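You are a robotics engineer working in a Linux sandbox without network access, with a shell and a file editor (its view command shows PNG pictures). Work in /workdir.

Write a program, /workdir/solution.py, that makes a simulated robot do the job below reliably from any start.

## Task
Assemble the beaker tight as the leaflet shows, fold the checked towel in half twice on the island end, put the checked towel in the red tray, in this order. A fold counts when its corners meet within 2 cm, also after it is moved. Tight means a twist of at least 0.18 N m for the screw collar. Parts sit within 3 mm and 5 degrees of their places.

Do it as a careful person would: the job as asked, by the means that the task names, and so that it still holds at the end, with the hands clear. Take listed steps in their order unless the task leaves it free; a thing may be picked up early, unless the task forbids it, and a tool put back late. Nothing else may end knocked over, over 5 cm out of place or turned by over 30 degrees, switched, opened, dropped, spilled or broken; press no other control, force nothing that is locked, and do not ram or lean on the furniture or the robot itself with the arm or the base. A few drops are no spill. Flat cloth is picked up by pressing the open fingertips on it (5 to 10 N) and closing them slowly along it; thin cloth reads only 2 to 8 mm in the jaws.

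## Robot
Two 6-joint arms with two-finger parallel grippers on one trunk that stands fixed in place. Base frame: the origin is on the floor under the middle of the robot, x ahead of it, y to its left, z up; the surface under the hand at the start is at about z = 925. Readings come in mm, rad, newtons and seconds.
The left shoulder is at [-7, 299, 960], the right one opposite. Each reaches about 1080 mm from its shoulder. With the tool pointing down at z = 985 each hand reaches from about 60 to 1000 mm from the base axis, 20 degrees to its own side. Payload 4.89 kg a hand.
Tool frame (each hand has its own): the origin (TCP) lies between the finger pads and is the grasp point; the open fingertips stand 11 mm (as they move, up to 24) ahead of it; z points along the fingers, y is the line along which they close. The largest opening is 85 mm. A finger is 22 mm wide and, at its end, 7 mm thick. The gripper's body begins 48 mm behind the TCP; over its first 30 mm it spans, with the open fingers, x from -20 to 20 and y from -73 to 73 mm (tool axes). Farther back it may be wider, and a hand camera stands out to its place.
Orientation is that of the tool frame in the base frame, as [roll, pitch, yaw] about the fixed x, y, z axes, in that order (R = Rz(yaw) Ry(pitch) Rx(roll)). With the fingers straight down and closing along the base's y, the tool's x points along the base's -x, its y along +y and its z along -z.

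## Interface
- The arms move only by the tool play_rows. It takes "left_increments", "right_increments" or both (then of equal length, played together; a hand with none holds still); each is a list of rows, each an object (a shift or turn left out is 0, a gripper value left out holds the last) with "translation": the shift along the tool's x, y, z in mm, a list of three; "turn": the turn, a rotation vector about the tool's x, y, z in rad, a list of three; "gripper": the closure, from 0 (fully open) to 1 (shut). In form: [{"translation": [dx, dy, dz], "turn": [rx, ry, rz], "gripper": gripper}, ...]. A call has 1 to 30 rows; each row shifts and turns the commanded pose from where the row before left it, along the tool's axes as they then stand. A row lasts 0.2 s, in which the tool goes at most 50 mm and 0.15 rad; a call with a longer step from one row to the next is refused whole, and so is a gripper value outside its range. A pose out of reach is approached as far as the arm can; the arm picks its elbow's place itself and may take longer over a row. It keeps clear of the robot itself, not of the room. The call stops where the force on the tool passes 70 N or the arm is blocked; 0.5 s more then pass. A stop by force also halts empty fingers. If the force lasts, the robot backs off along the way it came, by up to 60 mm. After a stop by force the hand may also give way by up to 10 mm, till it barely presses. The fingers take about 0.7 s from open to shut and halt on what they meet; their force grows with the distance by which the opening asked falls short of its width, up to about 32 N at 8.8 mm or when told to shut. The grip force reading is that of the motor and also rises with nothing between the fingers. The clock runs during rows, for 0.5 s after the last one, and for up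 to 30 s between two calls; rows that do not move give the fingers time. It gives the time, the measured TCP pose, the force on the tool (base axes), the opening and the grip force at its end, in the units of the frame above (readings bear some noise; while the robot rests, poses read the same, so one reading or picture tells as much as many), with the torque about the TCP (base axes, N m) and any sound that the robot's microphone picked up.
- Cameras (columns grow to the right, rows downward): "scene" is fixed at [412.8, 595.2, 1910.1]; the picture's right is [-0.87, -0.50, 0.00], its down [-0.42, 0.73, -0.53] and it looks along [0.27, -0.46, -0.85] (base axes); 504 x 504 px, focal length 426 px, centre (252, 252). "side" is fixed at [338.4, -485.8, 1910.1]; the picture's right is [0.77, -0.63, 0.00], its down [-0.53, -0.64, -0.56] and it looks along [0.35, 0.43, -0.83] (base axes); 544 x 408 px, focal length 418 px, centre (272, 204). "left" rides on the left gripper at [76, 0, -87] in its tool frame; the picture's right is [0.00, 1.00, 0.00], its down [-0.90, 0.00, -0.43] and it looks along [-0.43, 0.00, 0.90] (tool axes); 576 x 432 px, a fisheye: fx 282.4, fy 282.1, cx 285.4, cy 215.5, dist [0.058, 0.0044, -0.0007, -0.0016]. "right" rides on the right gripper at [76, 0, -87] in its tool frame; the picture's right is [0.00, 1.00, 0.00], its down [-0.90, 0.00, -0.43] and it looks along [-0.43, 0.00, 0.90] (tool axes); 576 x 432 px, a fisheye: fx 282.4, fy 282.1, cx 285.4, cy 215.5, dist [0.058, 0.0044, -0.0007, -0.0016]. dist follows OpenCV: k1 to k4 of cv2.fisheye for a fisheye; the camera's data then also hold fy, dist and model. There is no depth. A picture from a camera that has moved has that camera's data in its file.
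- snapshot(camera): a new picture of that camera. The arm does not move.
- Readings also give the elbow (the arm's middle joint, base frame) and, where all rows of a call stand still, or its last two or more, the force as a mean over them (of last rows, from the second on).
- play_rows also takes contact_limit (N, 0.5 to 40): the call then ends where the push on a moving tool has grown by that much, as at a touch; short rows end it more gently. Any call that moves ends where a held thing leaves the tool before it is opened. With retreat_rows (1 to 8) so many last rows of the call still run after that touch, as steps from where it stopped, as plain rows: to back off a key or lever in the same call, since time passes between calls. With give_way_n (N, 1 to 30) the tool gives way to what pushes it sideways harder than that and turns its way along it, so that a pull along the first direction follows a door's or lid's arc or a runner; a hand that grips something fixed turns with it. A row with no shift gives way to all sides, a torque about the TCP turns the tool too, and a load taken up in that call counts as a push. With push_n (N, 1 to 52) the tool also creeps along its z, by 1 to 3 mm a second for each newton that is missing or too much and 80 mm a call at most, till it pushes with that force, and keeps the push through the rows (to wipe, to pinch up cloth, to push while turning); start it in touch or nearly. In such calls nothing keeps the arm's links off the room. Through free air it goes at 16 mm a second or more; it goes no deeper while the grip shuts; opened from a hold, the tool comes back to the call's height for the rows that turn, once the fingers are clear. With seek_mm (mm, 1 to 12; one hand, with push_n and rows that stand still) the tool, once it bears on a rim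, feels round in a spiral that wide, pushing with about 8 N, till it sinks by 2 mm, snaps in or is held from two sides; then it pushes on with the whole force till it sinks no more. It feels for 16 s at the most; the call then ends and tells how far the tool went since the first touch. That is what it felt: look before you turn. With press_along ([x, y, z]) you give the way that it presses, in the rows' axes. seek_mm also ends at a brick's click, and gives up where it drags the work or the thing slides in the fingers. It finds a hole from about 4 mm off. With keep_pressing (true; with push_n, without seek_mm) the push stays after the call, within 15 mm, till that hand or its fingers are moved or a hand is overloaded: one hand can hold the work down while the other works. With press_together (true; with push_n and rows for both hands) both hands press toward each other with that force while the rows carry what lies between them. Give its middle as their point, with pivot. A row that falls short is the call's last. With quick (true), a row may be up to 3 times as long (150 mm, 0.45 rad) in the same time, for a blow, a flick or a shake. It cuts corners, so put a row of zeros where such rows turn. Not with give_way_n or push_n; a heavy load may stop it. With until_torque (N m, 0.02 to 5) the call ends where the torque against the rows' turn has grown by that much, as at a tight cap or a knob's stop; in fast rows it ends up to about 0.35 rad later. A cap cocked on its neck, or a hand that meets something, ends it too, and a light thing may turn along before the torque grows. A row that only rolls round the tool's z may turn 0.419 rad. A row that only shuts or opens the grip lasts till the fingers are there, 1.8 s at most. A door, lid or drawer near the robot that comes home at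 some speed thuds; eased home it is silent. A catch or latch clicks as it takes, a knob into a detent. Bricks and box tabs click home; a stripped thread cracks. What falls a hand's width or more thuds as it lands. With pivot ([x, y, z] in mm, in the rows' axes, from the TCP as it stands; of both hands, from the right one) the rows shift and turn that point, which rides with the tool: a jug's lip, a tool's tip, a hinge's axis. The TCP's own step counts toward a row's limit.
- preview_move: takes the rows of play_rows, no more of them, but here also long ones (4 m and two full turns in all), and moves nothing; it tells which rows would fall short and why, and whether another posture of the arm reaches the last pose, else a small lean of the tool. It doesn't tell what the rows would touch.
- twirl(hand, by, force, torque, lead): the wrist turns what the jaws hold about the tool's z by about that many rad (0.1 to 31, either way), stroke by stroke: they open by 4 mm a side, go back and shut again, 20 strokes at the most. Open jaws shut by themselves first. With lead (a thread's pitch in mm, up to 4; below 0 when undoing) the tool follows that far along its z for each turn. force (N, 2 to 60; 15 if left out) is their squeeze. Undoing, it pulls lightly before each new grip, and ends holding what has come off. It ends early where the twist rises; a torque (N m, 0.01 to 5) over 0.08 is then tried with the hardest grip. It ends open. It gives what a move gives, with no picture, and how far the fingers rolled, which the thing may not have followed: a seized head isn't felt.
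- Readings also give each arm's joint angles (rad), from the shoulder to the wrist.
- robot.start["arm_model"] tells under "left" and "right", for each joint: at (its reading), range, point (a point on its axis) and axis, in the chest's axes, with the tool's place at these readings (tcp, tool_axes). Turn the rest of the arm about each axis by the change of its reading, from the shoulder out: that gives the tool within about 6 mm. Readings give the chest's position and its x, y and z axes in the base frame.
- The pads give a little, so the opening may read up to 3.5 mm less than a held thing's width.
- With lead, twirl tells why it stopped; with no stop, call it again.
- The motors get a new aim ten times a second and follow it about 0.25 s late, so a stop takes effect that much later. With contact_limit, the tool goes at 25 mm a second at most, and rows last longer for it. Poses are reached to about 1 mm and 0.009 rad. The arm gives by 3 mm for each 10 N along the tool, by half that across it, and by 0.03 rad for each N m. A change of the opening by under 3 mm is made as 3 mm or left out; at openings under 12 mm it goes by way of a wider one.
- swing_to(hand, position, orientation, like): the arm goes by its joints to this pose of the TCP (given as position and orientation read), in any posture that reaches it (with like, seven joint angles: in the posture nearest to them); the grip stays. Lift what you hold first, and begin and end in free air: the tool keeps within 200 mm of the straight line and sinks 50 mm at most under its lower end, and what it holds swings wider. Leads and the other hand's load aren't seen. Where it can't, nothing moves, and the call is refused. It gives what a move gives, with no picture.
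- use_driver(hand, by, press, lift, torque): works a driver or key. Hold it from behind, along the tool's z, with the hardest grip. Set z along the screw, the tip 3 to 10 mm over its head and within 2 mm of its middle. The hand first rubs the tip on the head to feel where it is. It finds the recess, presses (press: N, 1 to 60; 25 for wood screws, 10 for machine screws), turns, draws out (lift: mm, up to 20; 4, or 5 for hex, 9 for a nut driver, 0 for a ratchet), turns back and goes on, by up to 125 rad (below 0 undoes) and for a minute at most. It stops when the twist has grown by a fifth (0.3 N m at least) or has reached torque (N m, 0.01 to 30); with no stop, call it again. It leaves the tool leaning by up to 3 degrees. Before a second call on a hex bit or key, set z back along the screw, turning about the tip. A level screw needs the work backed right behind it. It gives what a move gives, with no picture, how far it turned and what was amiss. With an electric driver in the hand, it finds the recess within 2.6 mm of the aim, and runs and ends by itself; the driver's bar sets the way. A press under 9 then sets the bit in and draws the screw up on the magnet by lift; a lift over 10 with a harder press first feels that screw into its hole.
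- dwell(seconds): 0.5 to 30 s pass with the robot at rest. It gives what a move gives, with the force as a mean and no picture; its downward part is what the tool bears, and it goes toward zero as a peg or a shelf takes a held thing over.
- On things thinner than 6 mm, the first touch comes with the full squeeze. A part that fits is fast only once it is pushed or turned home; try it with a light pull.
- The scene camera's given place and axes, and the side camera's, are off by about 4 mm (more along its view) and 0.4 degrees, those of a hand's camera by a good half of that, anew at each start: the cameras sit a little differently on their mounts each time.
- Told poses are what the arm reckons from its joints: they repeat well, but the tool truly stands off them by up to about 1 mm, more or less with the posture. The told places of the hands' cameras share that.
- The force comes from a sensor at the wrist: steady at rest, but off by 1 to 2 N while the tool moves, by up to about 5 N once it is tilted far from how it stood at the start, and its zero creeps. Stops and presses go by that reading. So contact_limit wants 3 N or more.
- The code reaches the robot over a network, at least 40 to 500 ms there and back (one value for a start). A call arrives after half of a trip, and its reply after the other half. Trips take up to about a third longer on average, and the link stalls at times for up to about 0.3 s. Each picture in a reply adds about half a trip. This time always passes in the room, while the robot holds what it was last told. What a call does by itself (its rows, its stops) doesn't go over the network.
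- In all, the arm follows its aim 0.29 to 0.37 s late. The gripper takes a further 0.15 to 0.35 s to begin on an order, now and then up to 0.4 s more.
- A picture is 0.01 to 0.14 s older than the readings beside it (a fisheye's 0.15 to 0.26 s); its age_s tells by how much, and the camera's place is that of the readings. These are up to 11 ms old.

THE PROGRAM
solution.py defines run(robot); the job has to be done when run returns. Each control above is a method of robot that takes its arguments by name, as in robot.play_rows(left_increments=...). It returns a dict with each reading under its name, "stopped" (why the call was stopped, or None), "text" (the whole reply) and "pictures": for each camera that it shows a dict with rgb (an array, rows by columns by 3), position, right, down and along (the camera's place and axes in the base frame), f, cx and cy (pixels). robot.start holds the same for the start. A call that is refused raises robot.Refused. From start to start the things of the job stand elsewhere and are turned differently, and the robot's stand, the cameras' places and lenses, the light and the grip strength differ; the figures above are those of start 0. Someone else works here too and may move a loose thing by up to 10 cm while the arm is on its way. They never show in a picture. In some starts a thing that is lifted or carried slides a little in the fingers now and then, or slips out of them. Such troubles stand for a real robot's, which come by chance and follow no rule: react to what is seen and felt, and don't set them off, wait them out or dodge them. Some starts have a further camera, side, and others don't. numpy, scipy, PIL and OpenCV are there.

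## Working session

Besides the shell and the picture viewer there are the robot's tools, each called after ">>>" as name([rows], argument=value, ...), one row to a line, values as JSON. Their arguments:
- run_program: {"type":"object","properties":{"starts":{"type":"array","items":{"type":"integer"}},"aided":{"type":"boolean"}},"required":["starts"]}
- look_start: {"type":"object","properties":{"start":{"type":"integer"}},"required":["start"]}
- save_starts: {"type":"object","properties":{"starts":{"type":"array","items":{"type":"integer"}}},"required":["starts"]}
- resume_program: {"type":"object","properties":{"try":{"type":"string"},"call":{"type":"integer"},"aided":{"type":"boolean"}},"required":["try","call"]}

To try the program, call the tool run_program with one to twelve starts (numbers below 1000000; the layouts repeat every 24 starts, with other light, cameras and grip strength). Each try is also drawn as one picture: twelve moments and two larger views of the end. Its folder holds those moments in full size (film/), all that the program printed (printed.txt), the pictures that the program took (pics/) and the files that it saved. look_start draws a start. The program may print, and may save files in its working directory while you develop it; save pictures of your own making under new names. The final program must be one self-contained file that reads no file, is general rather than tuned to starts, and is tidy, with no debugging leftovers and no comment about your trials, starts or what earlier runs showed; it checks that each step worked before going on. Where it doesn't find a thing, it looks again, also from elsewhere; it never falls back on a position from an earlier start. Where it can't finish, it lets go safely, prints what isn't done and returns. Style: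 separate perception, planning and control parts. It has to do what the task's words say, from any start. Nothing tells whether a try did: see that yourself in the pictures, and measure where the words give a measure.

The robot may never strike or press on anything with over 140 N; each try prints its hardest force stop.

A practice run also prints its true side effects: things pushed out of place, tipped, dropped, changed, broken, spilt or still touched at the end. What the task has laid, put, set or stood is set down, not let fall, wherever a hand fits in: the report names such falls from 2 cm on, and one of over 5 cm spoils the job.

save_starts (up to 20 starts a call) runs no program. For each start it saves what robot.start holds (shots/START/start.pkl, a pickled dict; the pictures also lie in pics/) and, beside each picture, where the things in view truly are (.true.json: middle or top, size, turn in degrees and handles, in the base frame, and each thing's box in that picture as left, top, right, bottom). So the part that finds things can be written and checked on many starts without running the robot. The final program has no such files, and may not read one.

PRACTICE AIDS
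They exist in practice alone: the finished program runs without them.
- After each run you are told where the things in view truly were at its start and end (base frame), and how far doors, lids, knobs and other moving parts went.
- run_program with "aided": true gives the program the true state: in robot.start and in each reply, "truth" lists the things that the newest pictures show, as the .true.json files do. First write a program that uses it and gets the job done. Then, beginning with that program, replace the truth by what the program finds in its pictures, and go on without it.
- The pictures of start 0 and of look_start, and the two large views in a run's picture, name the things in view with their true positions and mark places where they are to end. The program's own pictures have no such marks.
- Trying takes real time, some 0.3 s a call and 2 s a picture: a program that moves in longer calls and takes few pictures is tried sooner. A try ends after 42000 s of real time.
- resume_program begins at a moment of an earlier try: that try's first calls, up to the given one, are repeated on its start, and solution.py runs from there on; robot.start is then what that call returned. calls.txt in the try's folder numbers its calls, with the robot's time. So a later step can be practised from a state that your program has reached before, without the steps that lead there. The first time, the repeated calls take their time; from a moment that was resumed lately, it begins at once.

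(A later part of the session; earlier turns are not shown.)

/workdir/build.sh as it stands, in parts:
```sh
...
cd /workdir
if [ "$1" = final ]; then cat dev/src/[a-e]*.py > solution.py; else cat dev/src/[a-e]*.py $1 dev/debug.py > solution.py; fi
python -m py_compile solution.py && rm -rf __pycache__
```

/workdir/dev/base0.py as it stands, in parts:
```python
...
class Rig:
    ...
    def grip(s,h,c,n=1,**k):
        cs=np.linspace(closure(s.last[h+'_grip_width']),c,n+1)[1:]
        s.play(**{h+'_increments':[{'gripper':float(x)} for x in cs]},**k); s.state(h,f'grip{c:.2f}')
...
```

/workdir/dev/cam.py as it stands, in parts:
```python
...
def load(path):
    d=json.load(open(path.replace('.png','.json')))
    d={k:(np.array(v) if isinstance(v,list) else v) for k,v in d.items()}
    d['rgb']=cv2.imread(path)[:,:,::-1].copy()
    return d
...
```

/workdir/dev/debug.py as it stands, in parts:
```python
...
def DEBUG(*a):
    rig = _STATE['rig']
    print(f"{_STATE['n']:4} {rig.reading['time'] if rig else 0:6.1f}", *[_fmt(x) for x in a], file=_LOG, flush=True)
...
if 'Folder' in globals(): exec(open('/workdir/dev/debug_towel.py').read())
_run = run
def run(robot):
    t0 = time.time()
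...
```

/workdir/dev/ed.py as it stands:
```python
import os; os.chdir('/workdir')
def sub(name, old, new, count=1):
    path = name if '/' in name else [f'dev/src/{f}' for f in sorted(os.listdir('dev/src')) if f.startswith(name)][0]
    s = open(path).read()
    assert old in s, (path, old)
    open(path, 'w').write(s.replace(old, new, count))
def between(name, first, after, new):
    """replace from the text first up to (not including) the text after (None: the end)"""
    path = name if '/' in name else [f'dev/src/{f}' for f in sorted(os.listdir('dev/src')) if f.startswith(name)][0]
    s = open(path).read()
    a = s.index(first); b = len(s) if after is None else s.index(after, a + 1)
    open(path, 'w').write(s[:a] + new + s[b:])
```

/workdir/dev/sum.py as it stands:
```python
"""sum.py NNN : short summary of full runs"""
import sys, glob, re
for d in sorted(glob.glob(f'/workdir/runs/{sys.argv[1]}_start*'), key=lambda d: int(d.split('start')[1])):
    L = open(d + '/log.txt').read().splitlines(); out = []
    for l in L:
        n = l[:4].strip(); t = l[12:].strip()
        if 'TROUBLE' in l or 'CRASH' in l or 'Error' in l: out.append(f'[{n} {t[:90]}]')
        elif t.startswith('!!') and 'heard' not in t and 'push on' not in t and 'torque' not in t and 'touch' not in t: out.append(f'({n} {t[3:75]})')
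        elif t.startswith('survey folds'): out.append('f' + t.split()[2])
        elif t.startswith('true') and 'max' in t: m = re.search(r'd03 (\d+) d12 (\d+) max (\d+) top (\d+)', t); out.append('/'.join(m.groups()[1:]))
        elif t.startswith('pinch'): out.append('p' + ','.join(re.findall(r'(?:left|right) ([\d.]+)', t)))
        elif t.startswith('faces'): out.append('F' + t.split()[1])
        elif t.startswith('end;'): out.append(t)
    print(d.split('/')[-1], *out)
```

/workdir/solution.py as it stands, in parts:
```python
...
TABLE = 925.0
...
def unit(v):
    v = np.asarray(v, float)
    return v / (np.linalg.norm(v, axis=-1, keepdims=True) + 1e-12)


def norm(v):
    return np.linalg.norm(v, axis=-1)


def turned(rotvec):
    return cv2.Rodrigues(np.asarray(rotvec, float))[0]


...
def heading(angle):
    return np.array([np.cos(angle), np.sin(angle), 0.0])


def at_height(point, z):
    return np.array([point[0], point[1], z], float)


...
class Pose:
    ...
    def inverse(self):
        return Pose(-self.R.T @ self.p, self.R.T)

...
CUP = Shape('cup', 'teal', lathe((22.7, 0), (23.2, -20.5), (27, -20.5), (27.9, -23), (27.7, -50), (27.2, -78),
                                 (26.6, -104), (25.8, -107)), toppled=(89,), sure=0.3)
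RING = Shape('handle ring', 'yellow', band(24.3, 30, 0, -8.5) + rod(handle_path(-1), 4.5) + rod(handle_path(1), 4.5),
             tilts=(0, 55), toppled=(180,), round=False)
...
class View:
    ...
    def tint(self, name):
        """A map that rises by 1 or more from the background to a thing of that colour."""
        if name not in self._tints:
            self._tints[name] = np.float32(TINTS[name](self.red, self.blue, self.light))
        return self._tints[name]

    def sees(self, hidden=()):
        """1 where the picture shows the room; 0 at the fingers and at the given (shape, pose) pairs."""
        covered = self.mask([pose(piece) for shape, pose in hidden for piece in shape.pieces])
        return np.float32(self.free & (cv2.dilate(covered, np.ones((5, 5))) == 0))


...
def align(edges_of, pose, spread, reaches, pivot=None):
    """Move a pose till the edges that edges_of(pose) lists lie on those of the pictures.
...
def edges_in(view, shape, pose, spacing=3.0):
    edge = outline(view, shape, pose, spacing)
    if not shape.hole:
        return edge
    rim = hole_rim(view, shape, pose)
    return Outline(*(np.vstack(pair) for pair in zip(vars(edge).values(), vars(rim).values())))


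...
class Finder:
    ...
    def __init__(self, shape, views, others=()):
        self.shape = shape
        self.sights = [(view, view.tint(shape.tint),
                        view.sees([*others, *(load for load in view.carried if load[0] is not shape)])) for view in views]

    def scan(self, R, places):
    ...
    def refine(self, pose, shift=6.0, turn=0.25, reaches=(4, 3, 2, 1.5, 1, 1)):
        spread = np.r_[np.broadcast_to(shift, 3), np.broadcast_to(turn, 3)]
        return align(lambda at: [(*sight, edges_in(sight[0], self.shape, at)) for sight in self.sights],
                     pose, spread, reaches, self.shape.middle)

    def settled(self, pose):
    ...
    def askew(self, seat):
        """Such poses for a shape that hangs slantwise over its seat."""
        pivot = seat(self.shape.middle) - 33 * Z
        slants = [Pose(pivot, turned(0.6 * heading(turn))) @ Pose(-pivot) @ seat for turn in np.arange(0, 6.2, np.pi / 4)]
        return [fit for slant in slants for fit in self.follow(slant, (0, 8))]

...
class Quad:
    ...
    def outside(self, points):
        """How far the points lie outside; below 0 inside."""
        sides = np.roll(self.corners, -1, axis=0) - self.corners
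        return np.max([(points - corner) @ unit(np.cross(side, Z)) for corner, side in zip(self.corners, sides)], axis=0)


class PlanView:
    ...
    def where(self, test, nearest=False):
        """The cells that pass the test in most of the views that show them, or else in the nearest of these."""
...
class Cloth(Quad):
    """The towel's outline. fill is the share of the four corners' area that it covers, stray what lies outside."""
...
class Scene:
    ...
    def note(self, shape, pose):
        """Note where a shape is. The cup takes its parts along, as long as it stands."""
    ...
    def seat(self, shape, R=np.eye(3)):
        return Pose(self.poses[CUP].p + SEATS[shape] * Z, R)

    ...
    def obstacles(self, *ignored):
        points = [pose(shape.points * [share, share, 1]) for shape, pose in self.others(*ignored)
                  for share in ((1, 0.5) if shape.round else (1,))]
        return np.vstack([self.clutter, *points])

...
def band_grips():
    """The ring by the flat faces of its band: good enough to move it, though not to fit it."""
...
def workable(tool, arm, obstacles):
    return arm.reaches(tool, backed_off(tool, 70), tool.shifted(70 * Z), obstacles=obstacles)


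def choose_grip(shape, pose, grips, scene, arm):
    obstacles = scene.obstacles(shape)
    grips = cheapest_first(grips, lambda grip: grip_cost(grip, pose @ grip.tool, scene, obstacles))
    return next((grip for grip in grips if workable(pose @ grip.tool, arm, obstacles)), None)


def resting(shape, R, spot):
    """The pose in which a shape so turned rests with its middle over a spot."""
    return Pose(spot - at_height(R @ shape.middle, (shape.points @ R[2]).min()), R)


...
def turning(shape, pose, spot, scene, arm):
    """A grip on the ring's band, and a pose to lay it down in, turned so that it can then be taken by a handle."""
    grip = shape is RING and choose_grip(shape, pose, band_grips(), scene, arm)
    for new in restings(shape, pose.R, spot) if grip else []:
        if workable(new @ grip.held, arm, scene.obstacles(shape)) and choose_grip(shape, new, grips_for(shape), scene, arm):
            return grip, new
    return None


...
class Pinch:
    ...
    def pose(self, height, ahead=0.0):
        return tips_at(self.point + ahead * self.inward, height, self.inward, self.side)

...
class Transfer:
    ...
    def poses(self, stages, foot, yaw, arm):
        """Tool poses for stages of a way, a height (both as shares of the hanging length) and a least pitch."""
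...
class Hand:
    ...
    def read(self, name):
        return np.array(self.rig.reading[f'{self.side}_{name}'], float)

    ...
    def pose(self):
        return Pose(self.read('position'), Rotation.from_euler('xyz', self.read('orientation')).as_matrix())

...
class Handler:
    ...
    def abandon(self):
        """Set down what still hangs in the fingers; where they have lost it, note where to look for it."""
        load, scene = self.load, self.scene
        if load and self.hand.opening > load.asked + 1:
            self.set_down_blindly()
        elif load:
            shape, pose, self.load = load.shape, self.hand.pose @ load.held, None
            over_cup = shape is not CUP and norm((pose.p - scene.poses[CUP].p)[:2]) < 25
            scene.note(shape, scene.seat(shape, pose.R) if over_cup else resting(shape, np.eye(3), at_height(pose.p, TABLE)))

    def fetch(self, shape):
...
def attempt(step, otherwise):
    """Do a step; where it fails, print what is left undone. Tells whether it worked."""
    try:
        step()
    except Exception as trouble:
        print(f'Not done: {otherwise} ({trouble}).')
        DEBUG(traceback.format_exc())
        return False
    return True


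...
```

>>> run_program(starts=[73,74,75,76,77,78,79,80,81,82,83,84], aided=true)

```text
start 73: the program ran to its end; ended at 763 s after 388 calls; force stops 0; side effects: none; picture: runs/072_start73/film.png
truly, at the start (base frame, mm): beaker cup middle [633.0, -244.0, 990.0], turned -81.0 degrees; handle ring middle [885.0, -337.0, 970.0], turned -91.0 degrees; spout middle [777.0, -244.0, 957.0], turned -126.0 degrees; screw collar middle [641.0, -393.0, 948.0], turned 57.0 degrees; spout cover middle [766.0, -412.0, 959.0], turned -13.0 degrees; checked towel middle [726.0, 17.0, 926.0], its own corners [[574.0, 220.0, 926.0], [579.0, -192.0, 926.0], [879.0, -188.0, 926.0], [871.0, 224.0, 926.0]], 100% lying open; island end top [690.0, -113.0, 925.0], turned -90.0 degrees; tray top [693.0, 371.0, 929.0], turned -90.0 degrees
truly, at the end (base frame, mm): beaker cup middle [513.0, -455.0, 978.0], turned -81.0 degrees; handle ring middle [513.0, -456.0, 993.0], turned 179.0 degrees; spout middle [513.0, -456.0, 1044.0], turned -134.0 degrees; screw collar middle [513.0, -455.0, 1030.0], turned -113.0 degrees; spout cover middle [513.0, -455.0, 1056.0], turned -14.0 degrees; checked towel middle [688.0, 380.0, 932.0], its own corners [[591.0, 451.0, 932.0], [589.0, 450.0, 933.0], [593.0, 449.0, 936.0], [591.0, 452.0, 930.0]], 25% lying open; island end top [690.0, -113.0, 925.0], turned -90.0 degrees; tray top [693.0, 371.0, 929.0], turned -90.0 degrees; red tray middle [693.0, 371.0, 942.0], turned -90.0 degrees; beaker leaflet middle [1037.0, 256.0, 1058.0], turned -96.0 degrees; orange t-shirt middle [711.0, -589.0, 955.0], its own corners (two of the hem, then the upper outer ends) [[679.0, -600.0, 934.0], [705.0, -607.0, 926.0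], [769.0, -675.0, 926.0], [684.0, -489.0, 927.0]], the middle of its top edge [755.0, -572.0, 927.0], 21% lying open
truly, parts that move: island top drawer slides from 0 (shut) to 428 (open) mm: 0 at the start, 0 to 0 on the way, 0 at the end; island second drawer slides from 0 (shut) to 428 (open) mm: 0 at the start, 0 to 0 on the way, 0 at the end

start 74: the program ran to its end; ended at 763 s after 405 calls; force stops 0; side effects: none; picture: runs/072_start74/film.png
truly, at the start (base frame, mm): beaker cup middle [589.0, -241.0, 990.0], turned 102.0 degrees; handle ring middle [820.0, -274.0, 958.0], turned 19.0 degrees; spout middle [700.0, -142.0, 957.0], turned 26.0 degrees; screw collar middle [556.0, -338.0, 944.0], turned 118.0 degrees; spout cover middle [672.0, -257.0, 959.0], turned 10.0 degrees; checked towel middle [676.0, 121.0, 926.0], its own corners [[536.0, 332.0, 926.0], [517.0, -79.0, 926.0], [817.0, -92.0, 926.0], [833.0, 319.0, 926.0]], 100% lying open; island end top [640.0, -13.0, 925.0], turned -90.0 degrees; tray top [672.0, 436.0, 929.0], turned -93.0 degrees
truly, at the end (base frame, mm): beaker cup middle [425.0, -387.0, 978.0], turned 102.0 degrees; handle ring middle [425.0, -387.0, 993.0], turned 178.0 degrees; spout middle [425.0, -387.0, 1044.0], turned 23.0 degrees; screw collar middle [425.0, -387.0, 1030.0], turned 47.0 degrees; spout cover middle [425.0, -387.0, 1056.0], turned 13.0 degrees; checked towel middle [661.0, 445.0, 932.0], its own corners [[567.0, 519.0, 932.0], [567.0, 519.0, 933.0], [570.0, 517.0, 939.0], [567.0, 520.0, 930.0]], 26% lying open; island end top [640.0, -13.0, 925.0], turned -90.0 degrees; tray top [672.0, 436.0, 929.0], turned -93.0 degrees; red tray middle [672.0, 436.0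, 942.0], turned -93.0 degrees; orange t-shirt middle [661.0, -489.0, 955.0], its own corners (two of the hem, then the upper outer ends) [[629.0, -500.0, 934.0], [655.0, -507.0, 926.0], [719.0, -575.0, 926.0], [634.0, -389.0, 927.0]], the middle of its top edge [705.0, -472.0, 927.0], 21% lying open; beaker leaflet middle [982.0, 344.0, 1058.0], turned -88.0 degrees

start 75: the program ran to its end; ended at 829 s after 409 calls; force stops 0; side effects: none; picture: runs/072_start75/film.png
truly, at the start (base frame, mm): beaker cup middle [692.0, -198.0, 990.0], turned -141.0 degrees; handle ring middle [934.0, -303.0, 958.0], turned -25.0 degrees; spout middle [805.0, -150.0, 957.0], turned 168.0 degrees; screw collar middle [685.0, -284.0, 948.0], turned -92.0 degrees; spout cover middle [763.0, -283.0, 959.0], turned 178.0 degrees; checked towel middle [821.0, 110.0, 926.0], its own corners [[670.0, 313.0, 926.0], [673.0, -98.0, 926.0], [973.0, -95.0, 926.0], [967.0, 316.0, 926.0]], 100% lying open; island end top [740.0, -13.0, 925.0], turned -90.0 degrees; tray top [805.0, 442.0, 929.0], turned -91.0 degrees
truly, at the end (base frame, mm): beaker cup middle [525.0, -350.0, 978.0], turned -138.0 degrees; handle ring middle [524.0, -349.0, 993.0], turned 3.0 degrees; spout middle [525.0, -350.0, 1044.0], turned 169.0 degrees; screw collar middle [525.0, -350.0, 1030.0], turned 80.0 degrees; spout cover middle [525.0, -350.0, 1056.0], turned 178.0 degrees; checked towel middle [790.0, 453.0, 932.0], its own corners [[695.0, 525.0, 931.0], [694.0, 521.0, 933.0], [699.0, 521.0, 941.0], [696.0, 527.0, 930.0]], 26% lying open; island end top [740.0, -13.0, 925.0], turned -90.0 degrees; tray top [805.0, 442.0, 929.0], turned -91.0 degrees; red tray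 middle [805.0, 442.0, 942.0], turned -91.0 degrees; beaker leaflet middle [1120.0, 338.0, 1058.0], turned -90.0 degrees

start 76: the program ran to its end; ended at 960 s after 418 calls; force stops 0; side effects: none; picture: runs/072_start76/film.png
truly, at the start (base frame, mm): beaker cup middle [638.0, -254.0, 990.0], turned 75.0 degrees; handle ring middle [885.0, -362.0, 958.0], turned -5.0 degrees; spout middle [751.0, -206.0, 957.0], turned 46.0 degrees; screw collar middle [625.0, -342.0, 948.0], turned 136.0 degrees; spout cover middle [748.0, -347.0, 959.0], turned -147.0 degrees; checked towel middle [737.0, 69.0, 926.0], its own corners [[602.0, 284.0, 926.0], [573.0, -127.0, 926.0], [872.0, -148.0, 926.0], [899.0, 263.0, 926.0]], 100% lying open; island end top [690.0, -62.0, 925.0], turned -90.0 degrees; tray top [709.0, 400.0, 929.0], turned -98.0 degrees; drying board middle [757.0, -269.0, 957.0], turned -94.0 degrees; orange t-shirt middle [711.0, -539.0, 955.0], its own corners (two of the hem, then the upper outer ends) [[679.0, -550.0, 934.0], [705.0, -557.0, 926.0], [769.0, -625.0, 926.0], [684.0, -439.0, 927.0]], the middle of its top edge [755.0, -522.0, 927.0], 21% lying open
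truly, at the end (base frame, mm): beaker cup middle [486.0, -379.0, 978.0], turned 76.0 degrees; handle ring middle [486.0, -379.0, 993.0], turned 0.0 degrees; spout middle [486.0, -380.0, 1044.0], turned 45.0 degrees; screw collar middle [486.0, -379.0, 1030.0], turned -44.0 degrees; spout cover middle [486.0, -379.0, 1056.0], turned -146.0 degrees; checked towel middle [702.0, 409.0, 932.0], its own corners [[615.0, 494.0, 932.0], [616.0, 489.0, 933.0], [619.0, 488.0, 939.0], [615.0, 495.0, 930.0]], 27% lying open; island end top [690.0, -62.0, 925.0], turned -90.0 degrees; tray top [709.0, 400.0, 929.0], turned -98.0 degrees; red tray middle [709.0, 400.0, 942.0], turned -98.0 degrees; beaker leaflet middle [1028.0, 285.0, 1058.0], turned -92.0 degrees; orange t-shirt middle [711.0, -539.0, 955.0], its own corners (two of the hem, then the upper outer ends) [[679.0, -550.0, 934.0], [705.0, -557.0, 926.0], [769.0, -625.0, 926.0], [684.0, -439.0, 927.0]], the middle of its top edge [755.0, -522.0, 927.0], 21% lying open
truly, parts that move: island top drawer slides from 0 (shut) to 428 (open) mm: 0 at the start, 0 to 0 on the way, 0 at the end; island second drawer slides from 0 (shut) to 428 (open) mm: 0 at the start, 0 to 0 on the way, 0 at the end

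start 77: the program ran to its end; ended at 760 s after 393 calls; force stops 0; side effects: none; picture: runs/072_start77/film.png
truly, at the start (base frame, mm): beaker cup middle [600.0, -352.0, 990.0], turned 93.0 degrees; handle ring middle [904.0, -478.0, 958.0], turned -176.0 degrees; spout middle [759.0, -401.0, 957.0], turned -134.0 degrees; screw collar middle [612.0, -454.0, 948.0], turned 146.0 degrees; spout cover middle [733.0, -537.0, 959.0], turned 4.0 degrees; checked towel middle [779.0, -86.0, 926.0], its own corners [[618.0, 111.0, 926.0], [641.0, -301.0, 926.0], [940.0, -284.0, 926.0], [916.0, 127.0, 926.0]], 100% lying open; island end top [690.0, -212.0, 925.0], turned -90.0 degrees; tray top [720.0, 247.0, 929.0], turned -91.0 degrees
truly, at the end (base frame, mm): beaker cup middle [489.0, -553.0, 978.0], turned 87.0 degrees; handle ring middle [489.0, -553.0, 993.0], turned 175.0 degrees; spout middle [489.0, -553.0, 1044.0], turned -142.0 degrees; screw collar middle [489.0, -553.0, 1030.0], turned -64.0 degrees; spout cover middle [489.0, -553.0, 1056.0], turned 4.0 degrees; checked towel middle [708.0, 255.0, 932.0], its own corners [[615.0, 331.0, 932.0], [613.0, 326.0, 933.0], [617.0, 324.0, 940.0], [615.0, 332.0, 930.0]], 26% lying open; island end top [690.0, -212.0, 925.0], turned -90.0 degrees; tray top [720.0, 247.0, 929.0], turned -91.0 degrees; red tray middle [720.0, 247.0, 942.0], turned -91.0 degrees; beaker leaflet middle [1071.0, 150.0, 1058.0], turned -84.0 degrees

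start 78: the program ran to its end; ended at 968 s after 413 calls; force stops 0; side effects: none; picture: runs/072_start78/film.png
truly, at the start (base frame, mm): beaker cup middle [556.0, -352.0, 990.0], turned 47.0 degrees; handle ring middle [859.0, -332.0, 958.0], turned 60.0 degrees; spout middle [725.0, -323.0, 957.0], turned -177.0 degrees; screw collar middle [575.0, -513.0, 948.0], turned -137.0 degrees; spout cover middle [739.0, -499.0, 959.0], turned -88.0 degrees; checked towel middle [700.0, -87.0, 926.0], its own corners [[551.0, 118.0, 926.0], [550.0, -294.0, 926.0], [850.0, -294.0, 926.0], [848.0, 117.0, 926.0]], 100% lying open; island end top [640.0, -212.0, 925.0], turned -90.0 degrees; tray top [694.0, 249.0, 929.0], turned -97.0 degrees
truly, at the end (base frame, mm): beaker cup middle [429.0, -543.0, 978.0], turned 34.0 degrees; handle ring middle [429.0, -543.0, 993.0], turned 166.0 degrees; spout middle [429.0, -543.0, 1044.0], turned 167.0 degrees; screw collar middle [429.0, -543.0, 1030.0], turned 29.0 degrees; spout cover middle [429.0, -543.0, 1056.0], turned -88.0 degrees; checked towel middle [682.0, 258.0, 932.0], its own corners [[596.0, 340.0, 931.0], [595.0, 338.0, 932.0], [598.0, 338.0, 940.0], [598.0, 342.0, 930.0]], 27% lying open; island end top [640.0, -212.0, 925.0], turned -90.0 degrees; tray top [694.0, 249.0, 929.0], turned -97.0 degrees; red tray middle [694.0, 249.0, 942.0], turned -97.0 degrees; beaker leaflet middle [1016.0, 152.0, 1058.0], turned -92.0 degrees; drying board middle [708.0, -422.0, 957.0], turned -90.0 degrees
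truly, parts that move: cordless lamp button slides from 0 (shut) to 3 (open) mm: -0 at the start, -0 to -0 on the way, -0 at the end; island top drawer slides from 0 (shut) to 428 (open) mm: 0 at the start, 0 to 0 on the way, 0 at the end; island second drawer slides from 0 (shut) to 428 (open) mm: 0 at the start, 0 to 0 on the way, 0 at the end

start 79: the program ran to its end; ended at 746 s after 397 calls; force stops 0; side effects: none; picture: runs/072_start79/film.png
truly, at the start (base frame, mm): beaker cup middle [653.0, -242.0, 990.0], turned 0.0 degrees; handle ring middle [911.0, -266.0, 949.0], turned -10.0 degrees; spout middle [780.0, -261.0, 957.0], turned -98.0 degrees; screw collar middle [640.0, -374.0, 948.0], turned -32.0 degrees; spout cover middle [765.0, -437.0, 959.0], turned -152.0 degrees; checked towel middle [800.0, 13.0, 926.0], its own corners [[651.0, 217.0, 926.0], [650.0, -194.0, 926.0], [950.0, -194.0, 926.0], [948.0, 217.0, 926.0]], 100% lying open; island end top [740.0, -113.0, 925.0], turned -90.0 degrees; tray top [695.0, 359.0, 929.0], turned -85.0 degrees; red tray middle [695.0, 359.0, 942.0], turned -85.0 degrees
truly, at the end (base frame, mm): beaker cup middle [520.0, -449.0, 978.0], turned -1.0 degrees; handle ring middle [520.0, -448.0, 993.0], turned 179.0 degrees; spout middle [520.0, -449.0, 1044.0], turned -101.0 degrees; screw collar middle [520.0, -449.0, 1030.0], turned 159.0 degrees; spout cover middle [520.0, -449.0, 1056.0], turned -150.0 degrees; checked towel middle [685.0, 369.0, 932.0], its own corners [[584.0, 435.0, 932.0], [584.0, 426.0, 934.0], [587.0, 424.0, 939.0], [585.0, 437.0, 930.0]], 27% lying open; island end top [740.0, -113.0, 925.0], turned -90.0 degrees; tray top [695.0, 359.0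, 929.0], turned -85.0 degrees; red tray middle [695.0, 359.0, 942.0], turned -85.0 degrees
truly, parts that move: island top drawer slides from 0 (shut) to 428 (open) mm: 0 at the start, 0 to 0 on the way, 0 at the end; island second drawer slides from 0 (shut) to 428 (open) mm: 0 at the start, 0 to 0 on the way, 0 at the end

start 80: the program ran to its end; ended at 791 s after 418 calls; force stops 0; side effects: none; picture: runs/072_start80/film.png
truly, at the start (base frame, mm): beaker cup middle [671.0, -261.0, 990.0], turned -177.0 degrees; handle ring middle [888.0, -185.0, 942.0], turned 158.0 degrees; spout middle [772.0, -281.0, 957.0], turned -79.0 degrees; screw collar middle [670.0, -353.0, 948.0], turned -114.0 degrees; spout cover middle [779.0, -432.0, 959.0], turned 139.0 degrees; checked towel middle [800.0, 13.0, 926.0], its own corners [[651.0, 218.0, 926.0], [650.0, -194.0, 926.0], [950.0, -194.0, 926.0], [948.0, 217.0, 926.0]], 100% lying open; island end top [740.0, -112.0, 925.0], turned -90.0 degrees; tray top [718.0, 354.0, 929.0], turned -88.0 degrees
truly, at the end (base frame, mm): beaker cup middle [537.0, -486.0, 978.0], turned 178.0 degrees; handle ring middle [537.0, -486.0, 993.0], turned -2.0 degrees; spout middle [537.0, -486.0, 1044.0], turned -78.0 degrees; screw collar middle [537.0, -486.0, 1030.0], turned 42.0 degrees; spout cover middle [537.0, -486.0, 1056.0], turned 138.0 degrees; checked towel middle [703.0, 364.0, 932.0], its own corners [[603.0, 433.0, 931.0], [609.0, 429.0, 933.0], [612.0, 428.0, 940.0], [604.0, 435.0, 930.0]], 26% lying open; island end top [740.0, -112.0, 925.0], turned -90.0 degrees; tray top [718.0, 354.0, 929.0], turned -88.0 degrees; red tray middle [718.0, 354.0, 942.0], turned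 -88.0 degrees

start 81: the program ran to its end; ended at 850 s after 414 calls; force stops 0; side effects: none; picture: runs/072_start81/film.png
truly, at the start (base frame, mm): beaker cup middle [603.0, -184.0, 990.0], turned 162.0 degrees; handle ring middle [797.0, -356.0, 949.0], turned 12.0 degrees; spout middle [604.0, -383.0, 957.0], turned -58.0 degrees; screw collar middle [596.0, -299.0, 948.0], turned -18.0 degrees; spout cover middle [807.0, -214.0, 959.0], turned -42.0 degrees; checked towel middle [696.0, 77.0, 926.0], its own corners [[549.0, 284.0, 926.0], [543.0, -127.0, 926.0], [843.0, -132.0, 926.0], [847.0, 280.0, 926.0]], 100% lying open; island end top [640.0, -62.0, 925.0], turned -90.0 degrees; tray top [675.0, 408.0, 929.0], turned -96.0 degrees; orange t-shirt middle [661.0, -539.0, 955.0], its own corners (two of the hem, then the upper outer ends) [[629.0, -550.0, 934.0], [655.0, -557.0, 926.0], [719.0, -625.0, 926.0], [634.0, -439.0, 927.0]], the middle of its top edge [705.0, -522.0, 927.0], 21% lying open; drying board middle [680.0, -276.0, 957.0], turned -91.0 degrees
truly, at the end (base frame, mm): beaker cup middle [411.0, -396.0, 978.0], turned 160.0 degrees; handle ring middle [412.0, -396.0, 993.0], turned 175.0 degrees; spout middle [411.0, -396.0, 1044.0], turned -62.0 degrees; screw collar middle [411.0, -396.0, 1030.0], turned 137.0 degrees; spout cover middle [411.0, -396.0, 1056.0], turned -65.0 degrees; checked towel middle [666.0, 416.0, 932.0], its own corners [[575.0, 492.0, 932.0], [577.0, 494.0, 932.0], [580.0, 493.0, 936.0], [576.0, 494.0, 930.0]], 26% lying open; island end top [640.0, -62.0, 925.0], turned -90.0 degrees; tray top [675.0, 408.0, 929.0], turned -96.0 degrees; red tray middle [675.0, 408.0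, 942.0], turned -96.0 degrees; orange t-shirt middle [661.0, -539.0, 955.0], its own corners (two of the hem, then the upper outer ends) [[629.0, -550.0, 934.0], [655.0, -557.0, 926.0], [719.0, -625.0, 926.0], [634.0, -439.0, 927.0]], the middle of its top edge [705.0, -522.0, 927.0], 21% lying open; beaker leaflet middle [960.0, 278.0, 1058.0], turned -88.0 degrees; drying board middle [680.0, -276.0, 957.0], turned -91.0 degrees
truly, parts that move: island top drawer slides from 0 (shut) to 428 (open) mm: 0 at the start, 0 to 0 on the way, 0 at the end; island second drawer slides from 0 (shut) to 428 (open) mm: 0 at the start, 0 to 0 on the way, 0 at the end

start 82: the program ran to its end; ended at 873 s after 428 calls; force stops 0; side effects: none; picture: runs/072_start82/film.png
truly, at the start (base frame, mm): beaker cup middle [734.0, -408.0, 990.0], turned 115.0 degrees; handle ring middle [908.0, -355.0, 958.0], turned -156.0 degrees; spout middle [750.0, -325.0, 957.0], turned -4.0 degrees; screw collar middle [612.0, -415.0, 948.0], turned 87.0 degrees; spout cover middle [582.0, -520.0, 955.0], turned -68.0 degrees; checked towel middle [750.0, -87.0, 926.0], its own corners [[601.0, 117.0, 926.0], [600.0, -294.0, 926.0], [900.0, -294.0, 926.0], [898.0, 117.0, 926.0]], 100% lying open; island end top [690.0, -212.0, 925.0], turned -90.0 degrees; tray top [623.0, 261.0, 929.0], turned -86.0 degrees; red tray middle [623.0, 261.0, 942.0], turned -86.0 degrees
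truly, at the end (base frame, mm): beaker cup middle [473.0, -610.0, 978.0], turned 107.0 degrees; handle ring middle [473.0, -610.0, 993.0], turned -9.0 degrees; spout middle [473.0, -610.0, 1044.0], turned -21.0 degrees; screw collar middle [473.0, -610.0, 1030.0], turned -126.0 degrees; spout cover middle [473.0, -610.0, 1056.0], turned -43.0 degrees; checked towel middle [611.0, 268.0, 932.0], its own corners [[511.0, 338.0, 932.0], [514.0, 335.0, 933.0], [517.0, 333.0, 938.0], [511.0, 340.0, 930.0]], 26% lying open; island end top [690.0, -212.0, 925.0], turned -90.0 degrees; tray top [623.0, 261.0, 929.0], turned -86.0 degrees; red tray middle [623.0, 261.0, 942.0], turned -86.0 degrees
truly, parts that move: island top drawer slides from 0 (shut) to 428 (open) mm: 0 at the start, 0 to 0 on the way, 0 at the end; island second drawer slides from 0 (shut) to 428 (open) mm: 0 at the start, 0 to 0 on the way, 0 at the end

start 83: the program ran to its end; ended at 814 s after 402 calls; force stops 0; side effects: none; picture: runs/072_start83/film.png
truly, at the start (base frame, mm): beaker cup middle [709.0, -280.0, 990.0], turned -162.0 degrees; handle ring middle [875.0, -289.0, 964.0], turned 109.0 degrees; spout middle [801.0, -417.0, 957.0], turned -172.0 degrees; screw collar middle [609.0, -366.0, 948.0], turned -18.0 degrees; spout cover middle [612.0, -276.0, 959.0], turned -163.0 degrees; checked towel middle [716.0, 29.0, 926.0], its own corners [[569.0, 236.0, 926.0], [564.0, -176.0, 926.0], [863.0, -179.0, 926.0], [867.0, 232.0, 926.0]], 99% lying open; island end top [690.0, -112.0, 925.0], turned -90.0 degrees; tray top [682.0, 350.0, 929.0], turned -86.0 degrees; drying board middle [739.0, -343.0, 957.0], turned -90.0 degrees; orange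 t-shirt middle [711.0, -589.0, 955.0], its own corners (two of the hem, then the upper outer ends) [[679.0, -600.0, 934.0], [705.0, -607.0, 926.0], [769.0, -675.0, 926.0], [684.0, -489.0, 927.0]], the middle of its top edge [755.0, -572.0, 927.0], 21% lying open
truly, at the end (base frame, mm): beaker cup middle [475.0, -461.0, 978.0], turned -166.0 degrees; handle ring middle [475.0, -461.0, 993.0], turned -4.0 degrees; spout middle [475.0, -461.0, 1044.0], turned -177.0 degrees; screw collar middle [475.0, -461.0, 1030.0], turned 123.0 degrees; spout cover middle [475.0, -461.0, 1056.0], turned -147.0 degrees; checked towel middle [665.0, 361.0, 932.0], its own corners [[565.0, 424.0, 932.0], [563.0, 424.0, 933.0], [564.0, 423.0, 940.0], [565.0, 426.0, 930.0]], 26% lying open; island end top [690.0, -112.0, 925.0], turned -90.0 degrees; tray top [681.0, 353.0, 929.0], turned -87.0 degrees; red tray middle [681.0, 353.0, 942.0], turned -87.0 degrees; beaker leaflet middle [1031.0, 239.0, 1058.0], turned -91.0 degrees; orange t-shirt middle [711.0, -589.0, 955.0], its own corners (two of the hem, then the upper outer ends) [[679.0, -600.0, 934.0], [705.0, -607.0, 926.0], [769.0, -675.0, 926.0], [684.0, -489.0, 927.0]], the middle of its top edge [755.0, -572.0, 927.0], 21% lying open
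truly, parts that move: island top drawer slides from 0 (shut) to 428 (open) mm: 0 at the start, 0 to 0 on the way, 0 at the end; island second drawer slides from 0 (shut) to 428 (open) mm: 0 at the start, 0 to 0 on the way, 0 at the end

start 84: the program ran to its end; ended at 1020 s after 501 calls; force stops 0; side effects: none; picture: runs/072_start84/film.png
truly, at the start (base frame, mm): beaker cup middle [610.0, -238.0, 990.0], turned -64.0 degrees; handle ring middle [816.0, -221.0, 953.0], turned 48.0 degrees; spout middle [774.0, -411.0, 952.0], turned -62.0 degrees; screw collar middle [607.0, -341.0, 948.0], turned -59.0 degrees; spout cover middle [706.0, -308.0, 959.0], turned 176.0 degrees; checked towel middle [724.0, 72.0, 926.0], its own corners [[577.0, 278.0, 926.0], [572.0, -133.0, 926.0], [872.0, -136.0, 926.0], [874.0, 275.0, 926.0]], 100% lying open; island end top [640.0, -62.0, 925.0], turned -90.0 degrees; tray top [663.0, 391.0, 929.0], turned -90.0 degrees
truly, at the end (base frame, mm): beaker cup middle [446.0, -381.0, 978.0], turned -61.0 degrees; handle ring middle [446.0, -382.0, 993.0], turned -174.0 degrees; spout middle [446.0, -381.0, 1044.0], turned -67.0 degrees; screw collar middle [446.0, -381.0, 1030.0], turned 125.0 degrees; spout cover middle [446.0, -381.0, 1056.0], turned 174.0 degrees; checked towel middle [653.0, 399.0, 932.0], its own corners [[557.0, 470.0, 932.0], [555.0, 467.0, 932.0], [559.0, 466.0, 941.0], [557.0, 471.0, 930.0]], 27% lying open; island end top [640.0, -62.0, 925.0], turned -90.0 degrees; tray top [663.0, 391.0, 929.0], turned -90.0 degrees; red tray middle [663.0, 391.0, 942.0], turned -90.0 degrees; orange t-shirt middle [661.0, -539.0, 955.0], its own corners (two of the hem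, then the upper outer ends) [[629.0, -550.0, 934.0], [655.0, -557.0, 926.0], [719.0, -625.0, 926.0], [634.0, -439.0, 927.0]], the middle of its top edge [705.0, -522.0, 927.0], 21% lying open; beaker leaflet middle [974.0, 313.0, 1058.0], turned -91.0 degrees
truly, parts that move: island top drawer slides from 0 (shut) to 428 (open) mm: 0 at the start, 0 to 0 on the way, 0 at the end; island second drawer slides from 0 (shut) to 428 (open) mm: 0 at the start, 0 to 0 on the way, 0 at the end
```

```bash
cd /workdir && cp -r dev/src dev/src_072; python dev/sum.py 072 | sed 's/([0-9]* stopped in row [0-9]* (left hand): the held[^)]*)//g' | cut -c1-600;  for f in runs/072_*/log.txt; do awk '/CHECK tighten/{p=1} /CHECK close_cover/{p=0} p' $f | grep -E "lowered|snap|support cover" | head -7 | awk '{printf "%s ", ($3=="support"? "S"$5 : ($3=="lowered"? "L"$4 : "snap"))}'; echo -n "| "; done; echo; for f in runs/07[12]_*/log.txt; do grep "twist" $f | awk '{printf "%s ", $4}' ; echo -n "| "; done
```

```text
072_start73 f0 300/509/939 p3.50,4.10 f1 10/417/935 p6.80 f2 5/8/940 F6.50 f2 5/7/945 end; real s 1330.05
072_start74 f0 300/509/939 p3.20,3.60 f1 14/417/939 p5.20 f2 5/6/941  F5.20 f2 7/10/945 end; real s 1338.82
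072_start75 f0 300/508/939 p4.00,4.00 f1 13/417/937 p7.80 f2 6/9/942 F5.30 f2 9/13/945 end; real s 1430.52
072_start76 [30 TROUBLE in take the fingers have missed the cup] f0 300/509/938 p3.30,3.70 f1 8/419/933 p6.30 f2 5/9/940  F5.90 f2 7/12/945 end; real s 1495.45
072_start77 f0 299/510/939 p3.50,3.80 f1 12/417/938 p5.80 f2 6/7/941   F6.10 f2 8/13/945 end; real s 1326.14
072_start78 f0 300/509/939 p3.60,4.00 f1 7/420/932 p7.10 f2 5/8/940 F5.70 f2 9/11/945 end; real s 1529.80
072_start79 f0 300/508/939 p3.10,3.60 f1 12/417/939 p6.70 f2 11/14/940 F6.70 f2 6/16/945 end; real s 1344.61
072_start80 [31 TROUBLE in take the fingers have missed the cup] f0 300/509/939 p3.50,3.50 f1 11/418/936 p6.80 f2 5/10/941  F6.80 f2 8/15/946 end; real s 1411.96
072_start81 f0 300/509/939 p3.10,3.10 f1 11/417/936 p6.60 f2 6/8/940  F4.70 f2 5/7/945 end; real s 1437.91
072_start82 [76 TROUBLE in fit the cup keeps moving] f0 300/508/939 p3.60,3.60 f1 13/418/937 p6.40 f2 8/11/941   F5.60 f2 6/12/945 end; real s 1464.46
072_start83 f0 299/509/939 p3.00,3.40 f1 11/417/936 p7.20 f2 4/9/943  F6.80 f2 7/10/946 end; real s 1415.85
072_start84 (69 stopped in row 5 (right hand): the held thing left the tool; the command) [69 TROUBLE in fit a move was stopped: stopped in row 5 (right hand): the held thing left the ] [71 TROUBLE in fetch the handle ring has slipped] [138 TROUBLE in take the handle ring has slipped] f0 300/508/939 p3.00,3.40 f1 13/418/938 p7.20 f2 5/8/941  F6.80 f2 10/12/945 end; real s 1544.04
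S0.67 L0.76 S0.47 snap | S0.67 L7.16 S0.56 snap | S0.70 L1.08 S0.57 snap | S0.66 L0.15 S0.60 snap | S0.58 L7.77 S0.60 snap | S0.63 L1.04 S0.61 snap | S0.54 L9.53 S0.57 snap | S0.61 L7.39 S0.55 snap | S0.53 L5.73 S0.56 snap | S0.41 L8.67 S0.51 snap | S0.68 L7.59 S0.56 snap | S0.75 L6.36 S0.59 snap | 
0.03 0.03 -0.01 0.04 0.11 0.14 0.17 0.17 0.30 0.31 0.36 | 0.04 0.03 0.01 0.17 0.28 0.30 0.35 | 0.01 0.02 -0.02 0.17 0.23 0.33 | 0.04 0.05 -0.02 0.21 0.27 0.17 0.21 0.27 0.33 | 0.02 0.00 -0.03 0.15 0.16 0.21 0.32 | 0.03 0.03 -0.02 0.19 0.13 0.18 0.20 0.35 | 0.02 0.04 0.00 0.24 0.24 0.32 | 0.05 0.03 0.01 0.32 0.31 0.31 0.32 0.43 | 0.04 0.03 0.00 0.22 0.28 0.29 0.30 0.30 0.39 | 0.04 0.03 -0.03 0.18 0.29 0.31 | 0.03 0.02 0.00 0.11 0.16 0.13 0.27 0.33 | 0.05 0.04 -0.01 0.05 0.09 0.14 0.17 0.19 0.29 0.29 0.37 | 0.04 0.04 -0.02 0.22 0.26 0.40 | 0.04 0.04 -0.02 0.27 0.30 0.33 | 0.03 0.02 -0.01 0.23 0.34 | 0.07 0.08 0.05 0.32 0.39 | 0.05 0.05 -0.02 0.25 0.31 0.32 0.38 | 0.04 0.02 -0.01 0.14 0.08 0.14 0.12 0.17 0.25 0.28 0.32 0.36 | 0.03 0.03 -0.02 0.13 0.16 0.31 | 0.02 0.05 -0.02 0.15 0.17 0.26 0.37 | 0.04 0.02 0.00 0.07 0.12 0.19 0.28 0.27 0.31 | 0.02 0.02 -0.01 0.14 0.22 0.12 0.16 0.23 0.26 0.29 0.32 | 0.02 0.02 -0.04 0.23 0.30 0.33 | 0.03 0.03 0.00 0.08 0.11 0.14 0.18 0.31 | 
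```

```bash
cd /workdir && python - <<'EOF'
import sys,re; sys.path.insert(0,'dev')
from ed import *
s=open('dev/src/d2_towel.py').read(); s=re.sub(r'\n *DEBUG\(.*','',s); open('dev/src/d2_towel.py','w').write(s)
sub('e_job','        DEBUG(traceback.format_exc())\n','')
s=open('dev/debug.py').read()
s=s.replace("_run = run\n","""_attempt = attempt
def attempt(step, otherwise):
    def logged():
        try: step()
        except Exception: DEBUG('FAILED', otherwise); traceback.print_exc(file=_LOG); raise
    return _attempt(logged, otherwise)
_run = run
""")
open('dev/debug.py','w').write(s)
EOF
./build.sh final; python -m pyflakes solution.py 2>&1 | head; awk 'length>120{print FILENAME":"FNR": "length": "$0}' dev/src/*.py; grep -n "DEBUG\|print(" solution.py; wc solution.py; cat dev/src/c0_arm.py
python - <<'EOF'
import ast,re
src=open('/workdir/solution.py').read(); t=ast.parse(src)
names=set()
for n in ast.walk(t):
    if isinstance(n,(ast.FunctionDef,ast.ClassDef)): names.add(n.name)
    if isinstance(n,ast.Assign):
        for x in n.targets:
            for y in ast.walk(x):
                if isinstance(y,ast.Name): names.add(y.id)
                if isinstance(y,ast.Attribute): names.add(y.attr)
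print([n for n in names if len(re.findall(r'\b'+n+r'\b',src))<2])
EOF
```

```text
python3.13: No module named pyflakes
dev/src/b2_parts.py:30: 122:                         view.sees([*others, *(load for load in view.carried if load[0] is not shape)])) for view in views]
dev/src/b2_parts.py:112: 122:         slants = [Pose(pivot, turned(0.6 * heading(turn))) @ Pose(-pivot) @ seat for turn in np.arange(0, 6.2, np.pi / 4)]
dev/src/b2_parts.py:129: 128:             centre, support = align(lambda at: [(*sight, edges_in(sight[0], self.shape, at @ offset)) for sight in self.sights],
dev/src/b3_flat.py:30: 121:         return np.max([(points - corner) @ unit(np.cross(side, Z)) for corner, side in zip(self.corners, sides)], axis=0)
dev/src/b3_flat.py:77: 121:     wood = plan.where(lambda view: (np.abs(view.red - view.blue - 0.55) < 0.22) & (view.blue < -0.2) & (view.red > 0.08))
dev/src/b3_flat.py:191: 131:     return Cloth(quad.corners, cloth[depth < -12].sum() / max(1, np.sum(depth < -12)), max(0.0, np.percentile(depth[cloth], 99.9)),
dev/src/c1_grips.py:195: 130:     return [option for price, option in sorted(((cost(one), one) for one in options), key=lambda pair: pair[0]) if price < np.inf]
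dev/src/c1_grips.py:223: 124:         if workable(new @ grip.held, arm, scene.obstacles(shape)) and choose_grip(shape, new, grips_for(shape), scene, arm):
dev/src/c2_folds.py:87: 124:     LAYING = [(1, 1.3, 0.35), (1, 1.07, 0.35), (0.845, 0.94, 0.35), (0.44, 0.64, 0.47), (0.1, 0.29, 0.47), (0, 0.055, 0.47)]
dev/src/d1_beaker.py:189: 125:             scene.note(shape, scene.seat(shape, pose.R) if over_cup else resting(shape, np.eye(3), at_height(pose.p, TABLE)))
2057:        print(f'Not done: {otherwise} ({trouble}).')
  2071  11891 100253 solution.py


# ======================================================================================================
# Planning
# ======================================================================================================

class ArmModel:
    """The joints of one arm, to tell beforehand where its tool can go."""

    def __init__(self, start, side):
        model = start['arm_model'][side]
        self.used = norm(np.array(model['axis'])) > 0.5
        chest = Pose(np.array(start['chest position'], float), np.array(start['chest axes'], float).T)
        self.axes = unit(np.array(model['axis'])[self.used] @ chest.R.T)
        self.points = chest(np.array(model['point'])[self.used])
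        self.rest = np.array(model['at'])[self.used]
        self.low, self.high = np.array(model['range'])[self.used].T
        self.tool = Pose(chest(model['tcp']), Rotation.from_euler('xyz', start[side + '_orientation']).as_matrix())

    def forward(self, joints):
        """The tool's pose, and each joint's point and axis."""
        frame, points, axes = Pose(np.zeros(3)), [], []
        for point, axis, angle in zip(self.points, self.axes, joints - self.rest):
            points.append(frame(point))
            axes.append(frame.R @ axis)
            R = turned(axis * angle)
            frame = frame @ Pose(point - R @ point, R)
        return frame @ self.tool, np.array(points), np.array(axes)

    def solve(self, pose, spare=0.2):
        """Joint angles for a pose in the arm's usual posture, or None where they'd come near a limit."""
        joints = self.rest.copy()
        for _ in range(40):
            tool, points, axes = self.forward(joints)
            joints[-1] += axes[-1] @ tool.axis * np.arctan2(tool.R[:, 1] @ pose.R[:, 0] - tool.R[:, 0] @ pose.R[:, 1],
                                                            tool.R[:, 0] @ pose.R[:, 0] + tool.R[:, 1] @ pose.R[:, 1])
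            joints[-1] = (joints[-1] + np.pi) % (2 * np.pi) - np.pi
            tool, points, axes = self.forward(joints)
            error = np.r_[pose.p - tool.p, 300 * rotvec(pose.R @ tool.R.T)]
            if norm(error) < 0.3:
                inside = np.all(joints > self.low + spare) and np.all(joints < self.high - spare)
                return joints if inside else None
            slopes = np.vstack([np.cross(axes, tool.p - points).T, 300 * axes.T])
            step = np.linalg.solve(slopes.T @ slopes + 25 * np.eye(6), slopes.T @ error)
            joints[:-1] = np.clip(joints + step / max(1, 2.5 * np.abs(step).max()), self.low, self.high)[:-1]
            joints[-1] += step[-1]
        return None

    def reaches(self, *poses, obstacles=np.zeros((0, 3))):
        """Whether the arm can take these poses with its wrist clear of the island and of the given points."""
        for pose in poses:
            joints = self.solve(pose)
            if joints is None:
                return False
            wrist = np.vstack([self.forward(joints)[1][3:], pose(WRIST.mean(axis=0))])
            if wrist[:, 2].min() < BOARD_TOP + 65 or norm(wrist[:, None] - obstacles).min(initial=99) < 80:
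                return False
        return True

['__call__', '__matmul__']
```

```bash
cd /workdir && python - <<'EOF'
import sys,re; sys.path.insert(0,'dev')
from ed import *
sub('b2','''        self.shape = shape
        self.sights = [(view, view.tint(shape.tint),
                        view.sees([*others, *(load for load in view.carried if load[0] is not shape)])) for view in views]
''','''        self.shape, self.sights = shape, []
        for view in views:
            hidden = [*others, *(load for load in view.carried if load[0] is not shape)]
            self.sights.append((view, view.tint(shape.tint), view.sees(hidden)))

    def edges(self, pose):
        return [(*sight, edges_in(sight[0], self.shape, pose)) for sight in self.sights]
''')
sub('b2','''        return align(lambda at: [(*sight, edges_in(sight[0], self.shape, at)) for sight in self.sights],
                     pose, spread, reaches, self.shape.middle)
''','''        return align(self.edges, pose, spread, reaches, self.shape.middle)
''')
sub('b2','''        pivot = seat(self.shape.middle) - 33 * Z
        slants = [Pose(pivot, turned(0.6 * heading(turn))) @ Pose(-pivot) @ seat for turn in np.arange(0, 6.2, np.pi / 4)]
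''','''        pivot, turns = seat(self.shape.middle) - 33 * Z, np.linspace(0, 2 * np.pi, 8, endpoint=False)
        slants = [Pose(pivot, turned(0.6 * heading(turn))) @ Pose(-pivot) @ seat for turn in turns]
''')
sub('b2','''            centre, support = align(lambda at: [(*sight, edges_in(sight[0], self.shape, at @ offset)) for sight in self.sights],
                                    guess @ offset.inverse(), spread, (4, 3, 2, 1.5, 1, 1))
''','''            centre, support = align(lambda at: self.edges(at @ offset), guess @ offset.inverse(), spread,
                                    (4, 3, 2, 1.5, 1, 1))
''')
sub('b3','''        sides = np.roll(self.corners, -1, axis=0) - self.corners
        return np.max([(points - corner) @ unit(np.cross(side, Z)) for corner, side in zip(self.corners, sides)], axis=0)
''','''        normals = unit(np.cross(np.roll(self.corners, -1, axis=0) - self.corners, Z))
        return np.max([(points - corner) @ normal for corner, normal in zip(self.corners, normals)], axis=0)
''')
sub('b3','''    wood = plan.where(lambda view: (np.abs(view.red - view.blue - 0.55) < 0.22) & (view.blue < -0.2) & (view.red > 0.08))
''','''    wood = plan.where(lambda view: (abs(view.red - view.blue - 0.55) < 0.22) & (view.blue < -0.2) & (view.red > 0.08))
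''')
sub('b3','''    return Cloth(quad.corners, cloth[depth < -12].sum() / max(1, np.sum(depth < -12)), max(0.0, np.percentile(depth[cloth], 99.9)),
                 plan.seen.any(axis=0)[np.abs(depth) < 8].mean() > 0.97)
''','''    return Cloth(quad.corners, fill=cloth[depth < -12].sum() / max(1, np.sum(depth < -12)),
                 stray=max(0.0, np.percentile(depth[cloth], 99.9)),
                 whole=plan.seen.any(axis=0)[np.abs(depth) < 8].mean() > 0.97)
''')
sub('c1','''    return [option for price, option in sorted(((cost(one), one) for one in options), key=lambda pair: pair[0]) if price < np.inf]
''','''    priced = sorted(((cost(option), option) for option in options), key=lambda pair: pair[0])
    return [option for price, option in priced if price < np.inf]
''')
sub('c1','''    grip = shape is RING and choose_grip(shape, pose, band_grips(), scene, arm)
''','''    grip, obstacles = shape is RING and choose_grip(shape, pose, band_grips(), scene, arm), scene.obstacles(shape)
''')
sub('c1','workable(new @ grip.held, arm, scene.obstacles(shape)) and','workable(new @ grip.held, arm, obstacles) and')
sub('c2','''    LAYING = [(1, 1.3, 0.35), (1, 1.07, 0.35), (0.845, 0.94, 0.35), (0.44, 0.64, 0.47), (0.1, 0.29, 0.47), (0, 0.055, 0.47)]
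''','''    LAYING = [(1, 1.3, 0.35), (1, 1.07, 0.35), (0.845, 0.94, 0.35),
              (0.44, 0.64, 0.47), (0.1, 0.29, 0.47), (0, 0.055, 0.47)]
''')
sub('d1','''            over_cup = shape is not CUP and norm((pose.p - scene.poses[CUP].p)[:2]) < 25
            scene.note(shape, scene.seat(shape, pose.R) if over_cup else resting(shape, np.eye(3), at_height(pose.p, TABLE)))
''','''            if shape is not CUP and norm((pose.p - scene.poses[CUP].p)[:2]) < 25:
                scene.note(shape, scene.seat(shape, pose.R))
            else:
                scene.note(shape, resting(shape, np.eye(3), at_height(pose.p, TABLE)))
''')
EOF
cat > build.sh <<'EOF'
#!/bin/sh
# build.sh [final|extra.py]
cd /workdir
if [ "$1" = final ]; then
python - <<'PY'
import glob
parts = [open(f).read().strip('\n') for f in sorted(glob.glob('dev/src/[a-e]*.py'))]
open('solution.py', 'w').write('\n\n\n'.join(parts) + '\n')
PY
else cat dev/src/[a-e]*.py $1 dev/debug.py > solution.py; fi
python -m py_compile solution.py && rm -rf __pycache__
EOF
./build.sh final; awk 'length>120' solution.py; python dev/t44.py | tail -10; python dev/t41.py 072 | tail -4; python - <<'EOF'
import re
s=open('/workdir/solution.py').read()
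print(len(re.findall(r'\n\n\n\n',s)), [l for l in s.splitlines() if '#' in l and '====' not in l])
EOF
```

```text
  grip 37.135618388519624
(316, 320) 0.57 0.49 [-1.47 -0.41 -1.65] 39.0 True 0.2
(316, 320) 0.23 0.23 [ 7.48 -0.57  2.86] 0.0 True 0.2
  grip 39.29843524712017
(np.float64(94.05633073036844), np.float64(40.10704565929378), np.float64(45.83662361057699))
   (np.float64(4.056330730519669), np.float64(51.56620156181355), np.float64(34.377467707982404))
(np.float64(94.05633073036819), np.float64(28.647889756750875), np.float64(57.29577951315615))
   (np.float64(9.785908680870683), np.float64(28.64788975672237), np.float64(51.56620156181353))
(np.float64(94.05633073036819), np.float64(34.377467708016866), np.float64(51.56620156186525))
   (np.float64(9.785908680870683), np.float64(28.64788975672237), np.float64(51.56620156181353))
072_start83 340 old 2 [151.7 207.8] ('1.00', '0') e6.0 | new 2 [152. 208.] 1.0 0 e6.0
072_start84 374 old 0 [300.  412.1] ('1.00', '0') e3.0 | new 0 [300. 412.] 1.0 0 e3.0
072_start84 411 old 1 [150.9 418.7] ('1.00', '0') e8.0 | new 1 [151. 419.] 1.0 0 e9.0
072_start84 440 old 2 [154.3 211. ] ('1.00', '0') e6.0 | new 2 [154. 211.] 1.0 0 e6.0
0 ['# Shapes: the gripper and the things of the job, each as a list of convex pieces', "# The heights of the parts' tops over that of the cup: as they are put on, and of the collar once it is tight.", '# Perception', '        # The inner wall of a clear thing looks just like the outer one a little farther off.', '# Planning', '# Where a toppled shape can be gripped: its width there, the place, and what speaks against it.', '# Control', '    # The least and the most that the fingers read with so many layers properly pinched.', '# The job']
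```

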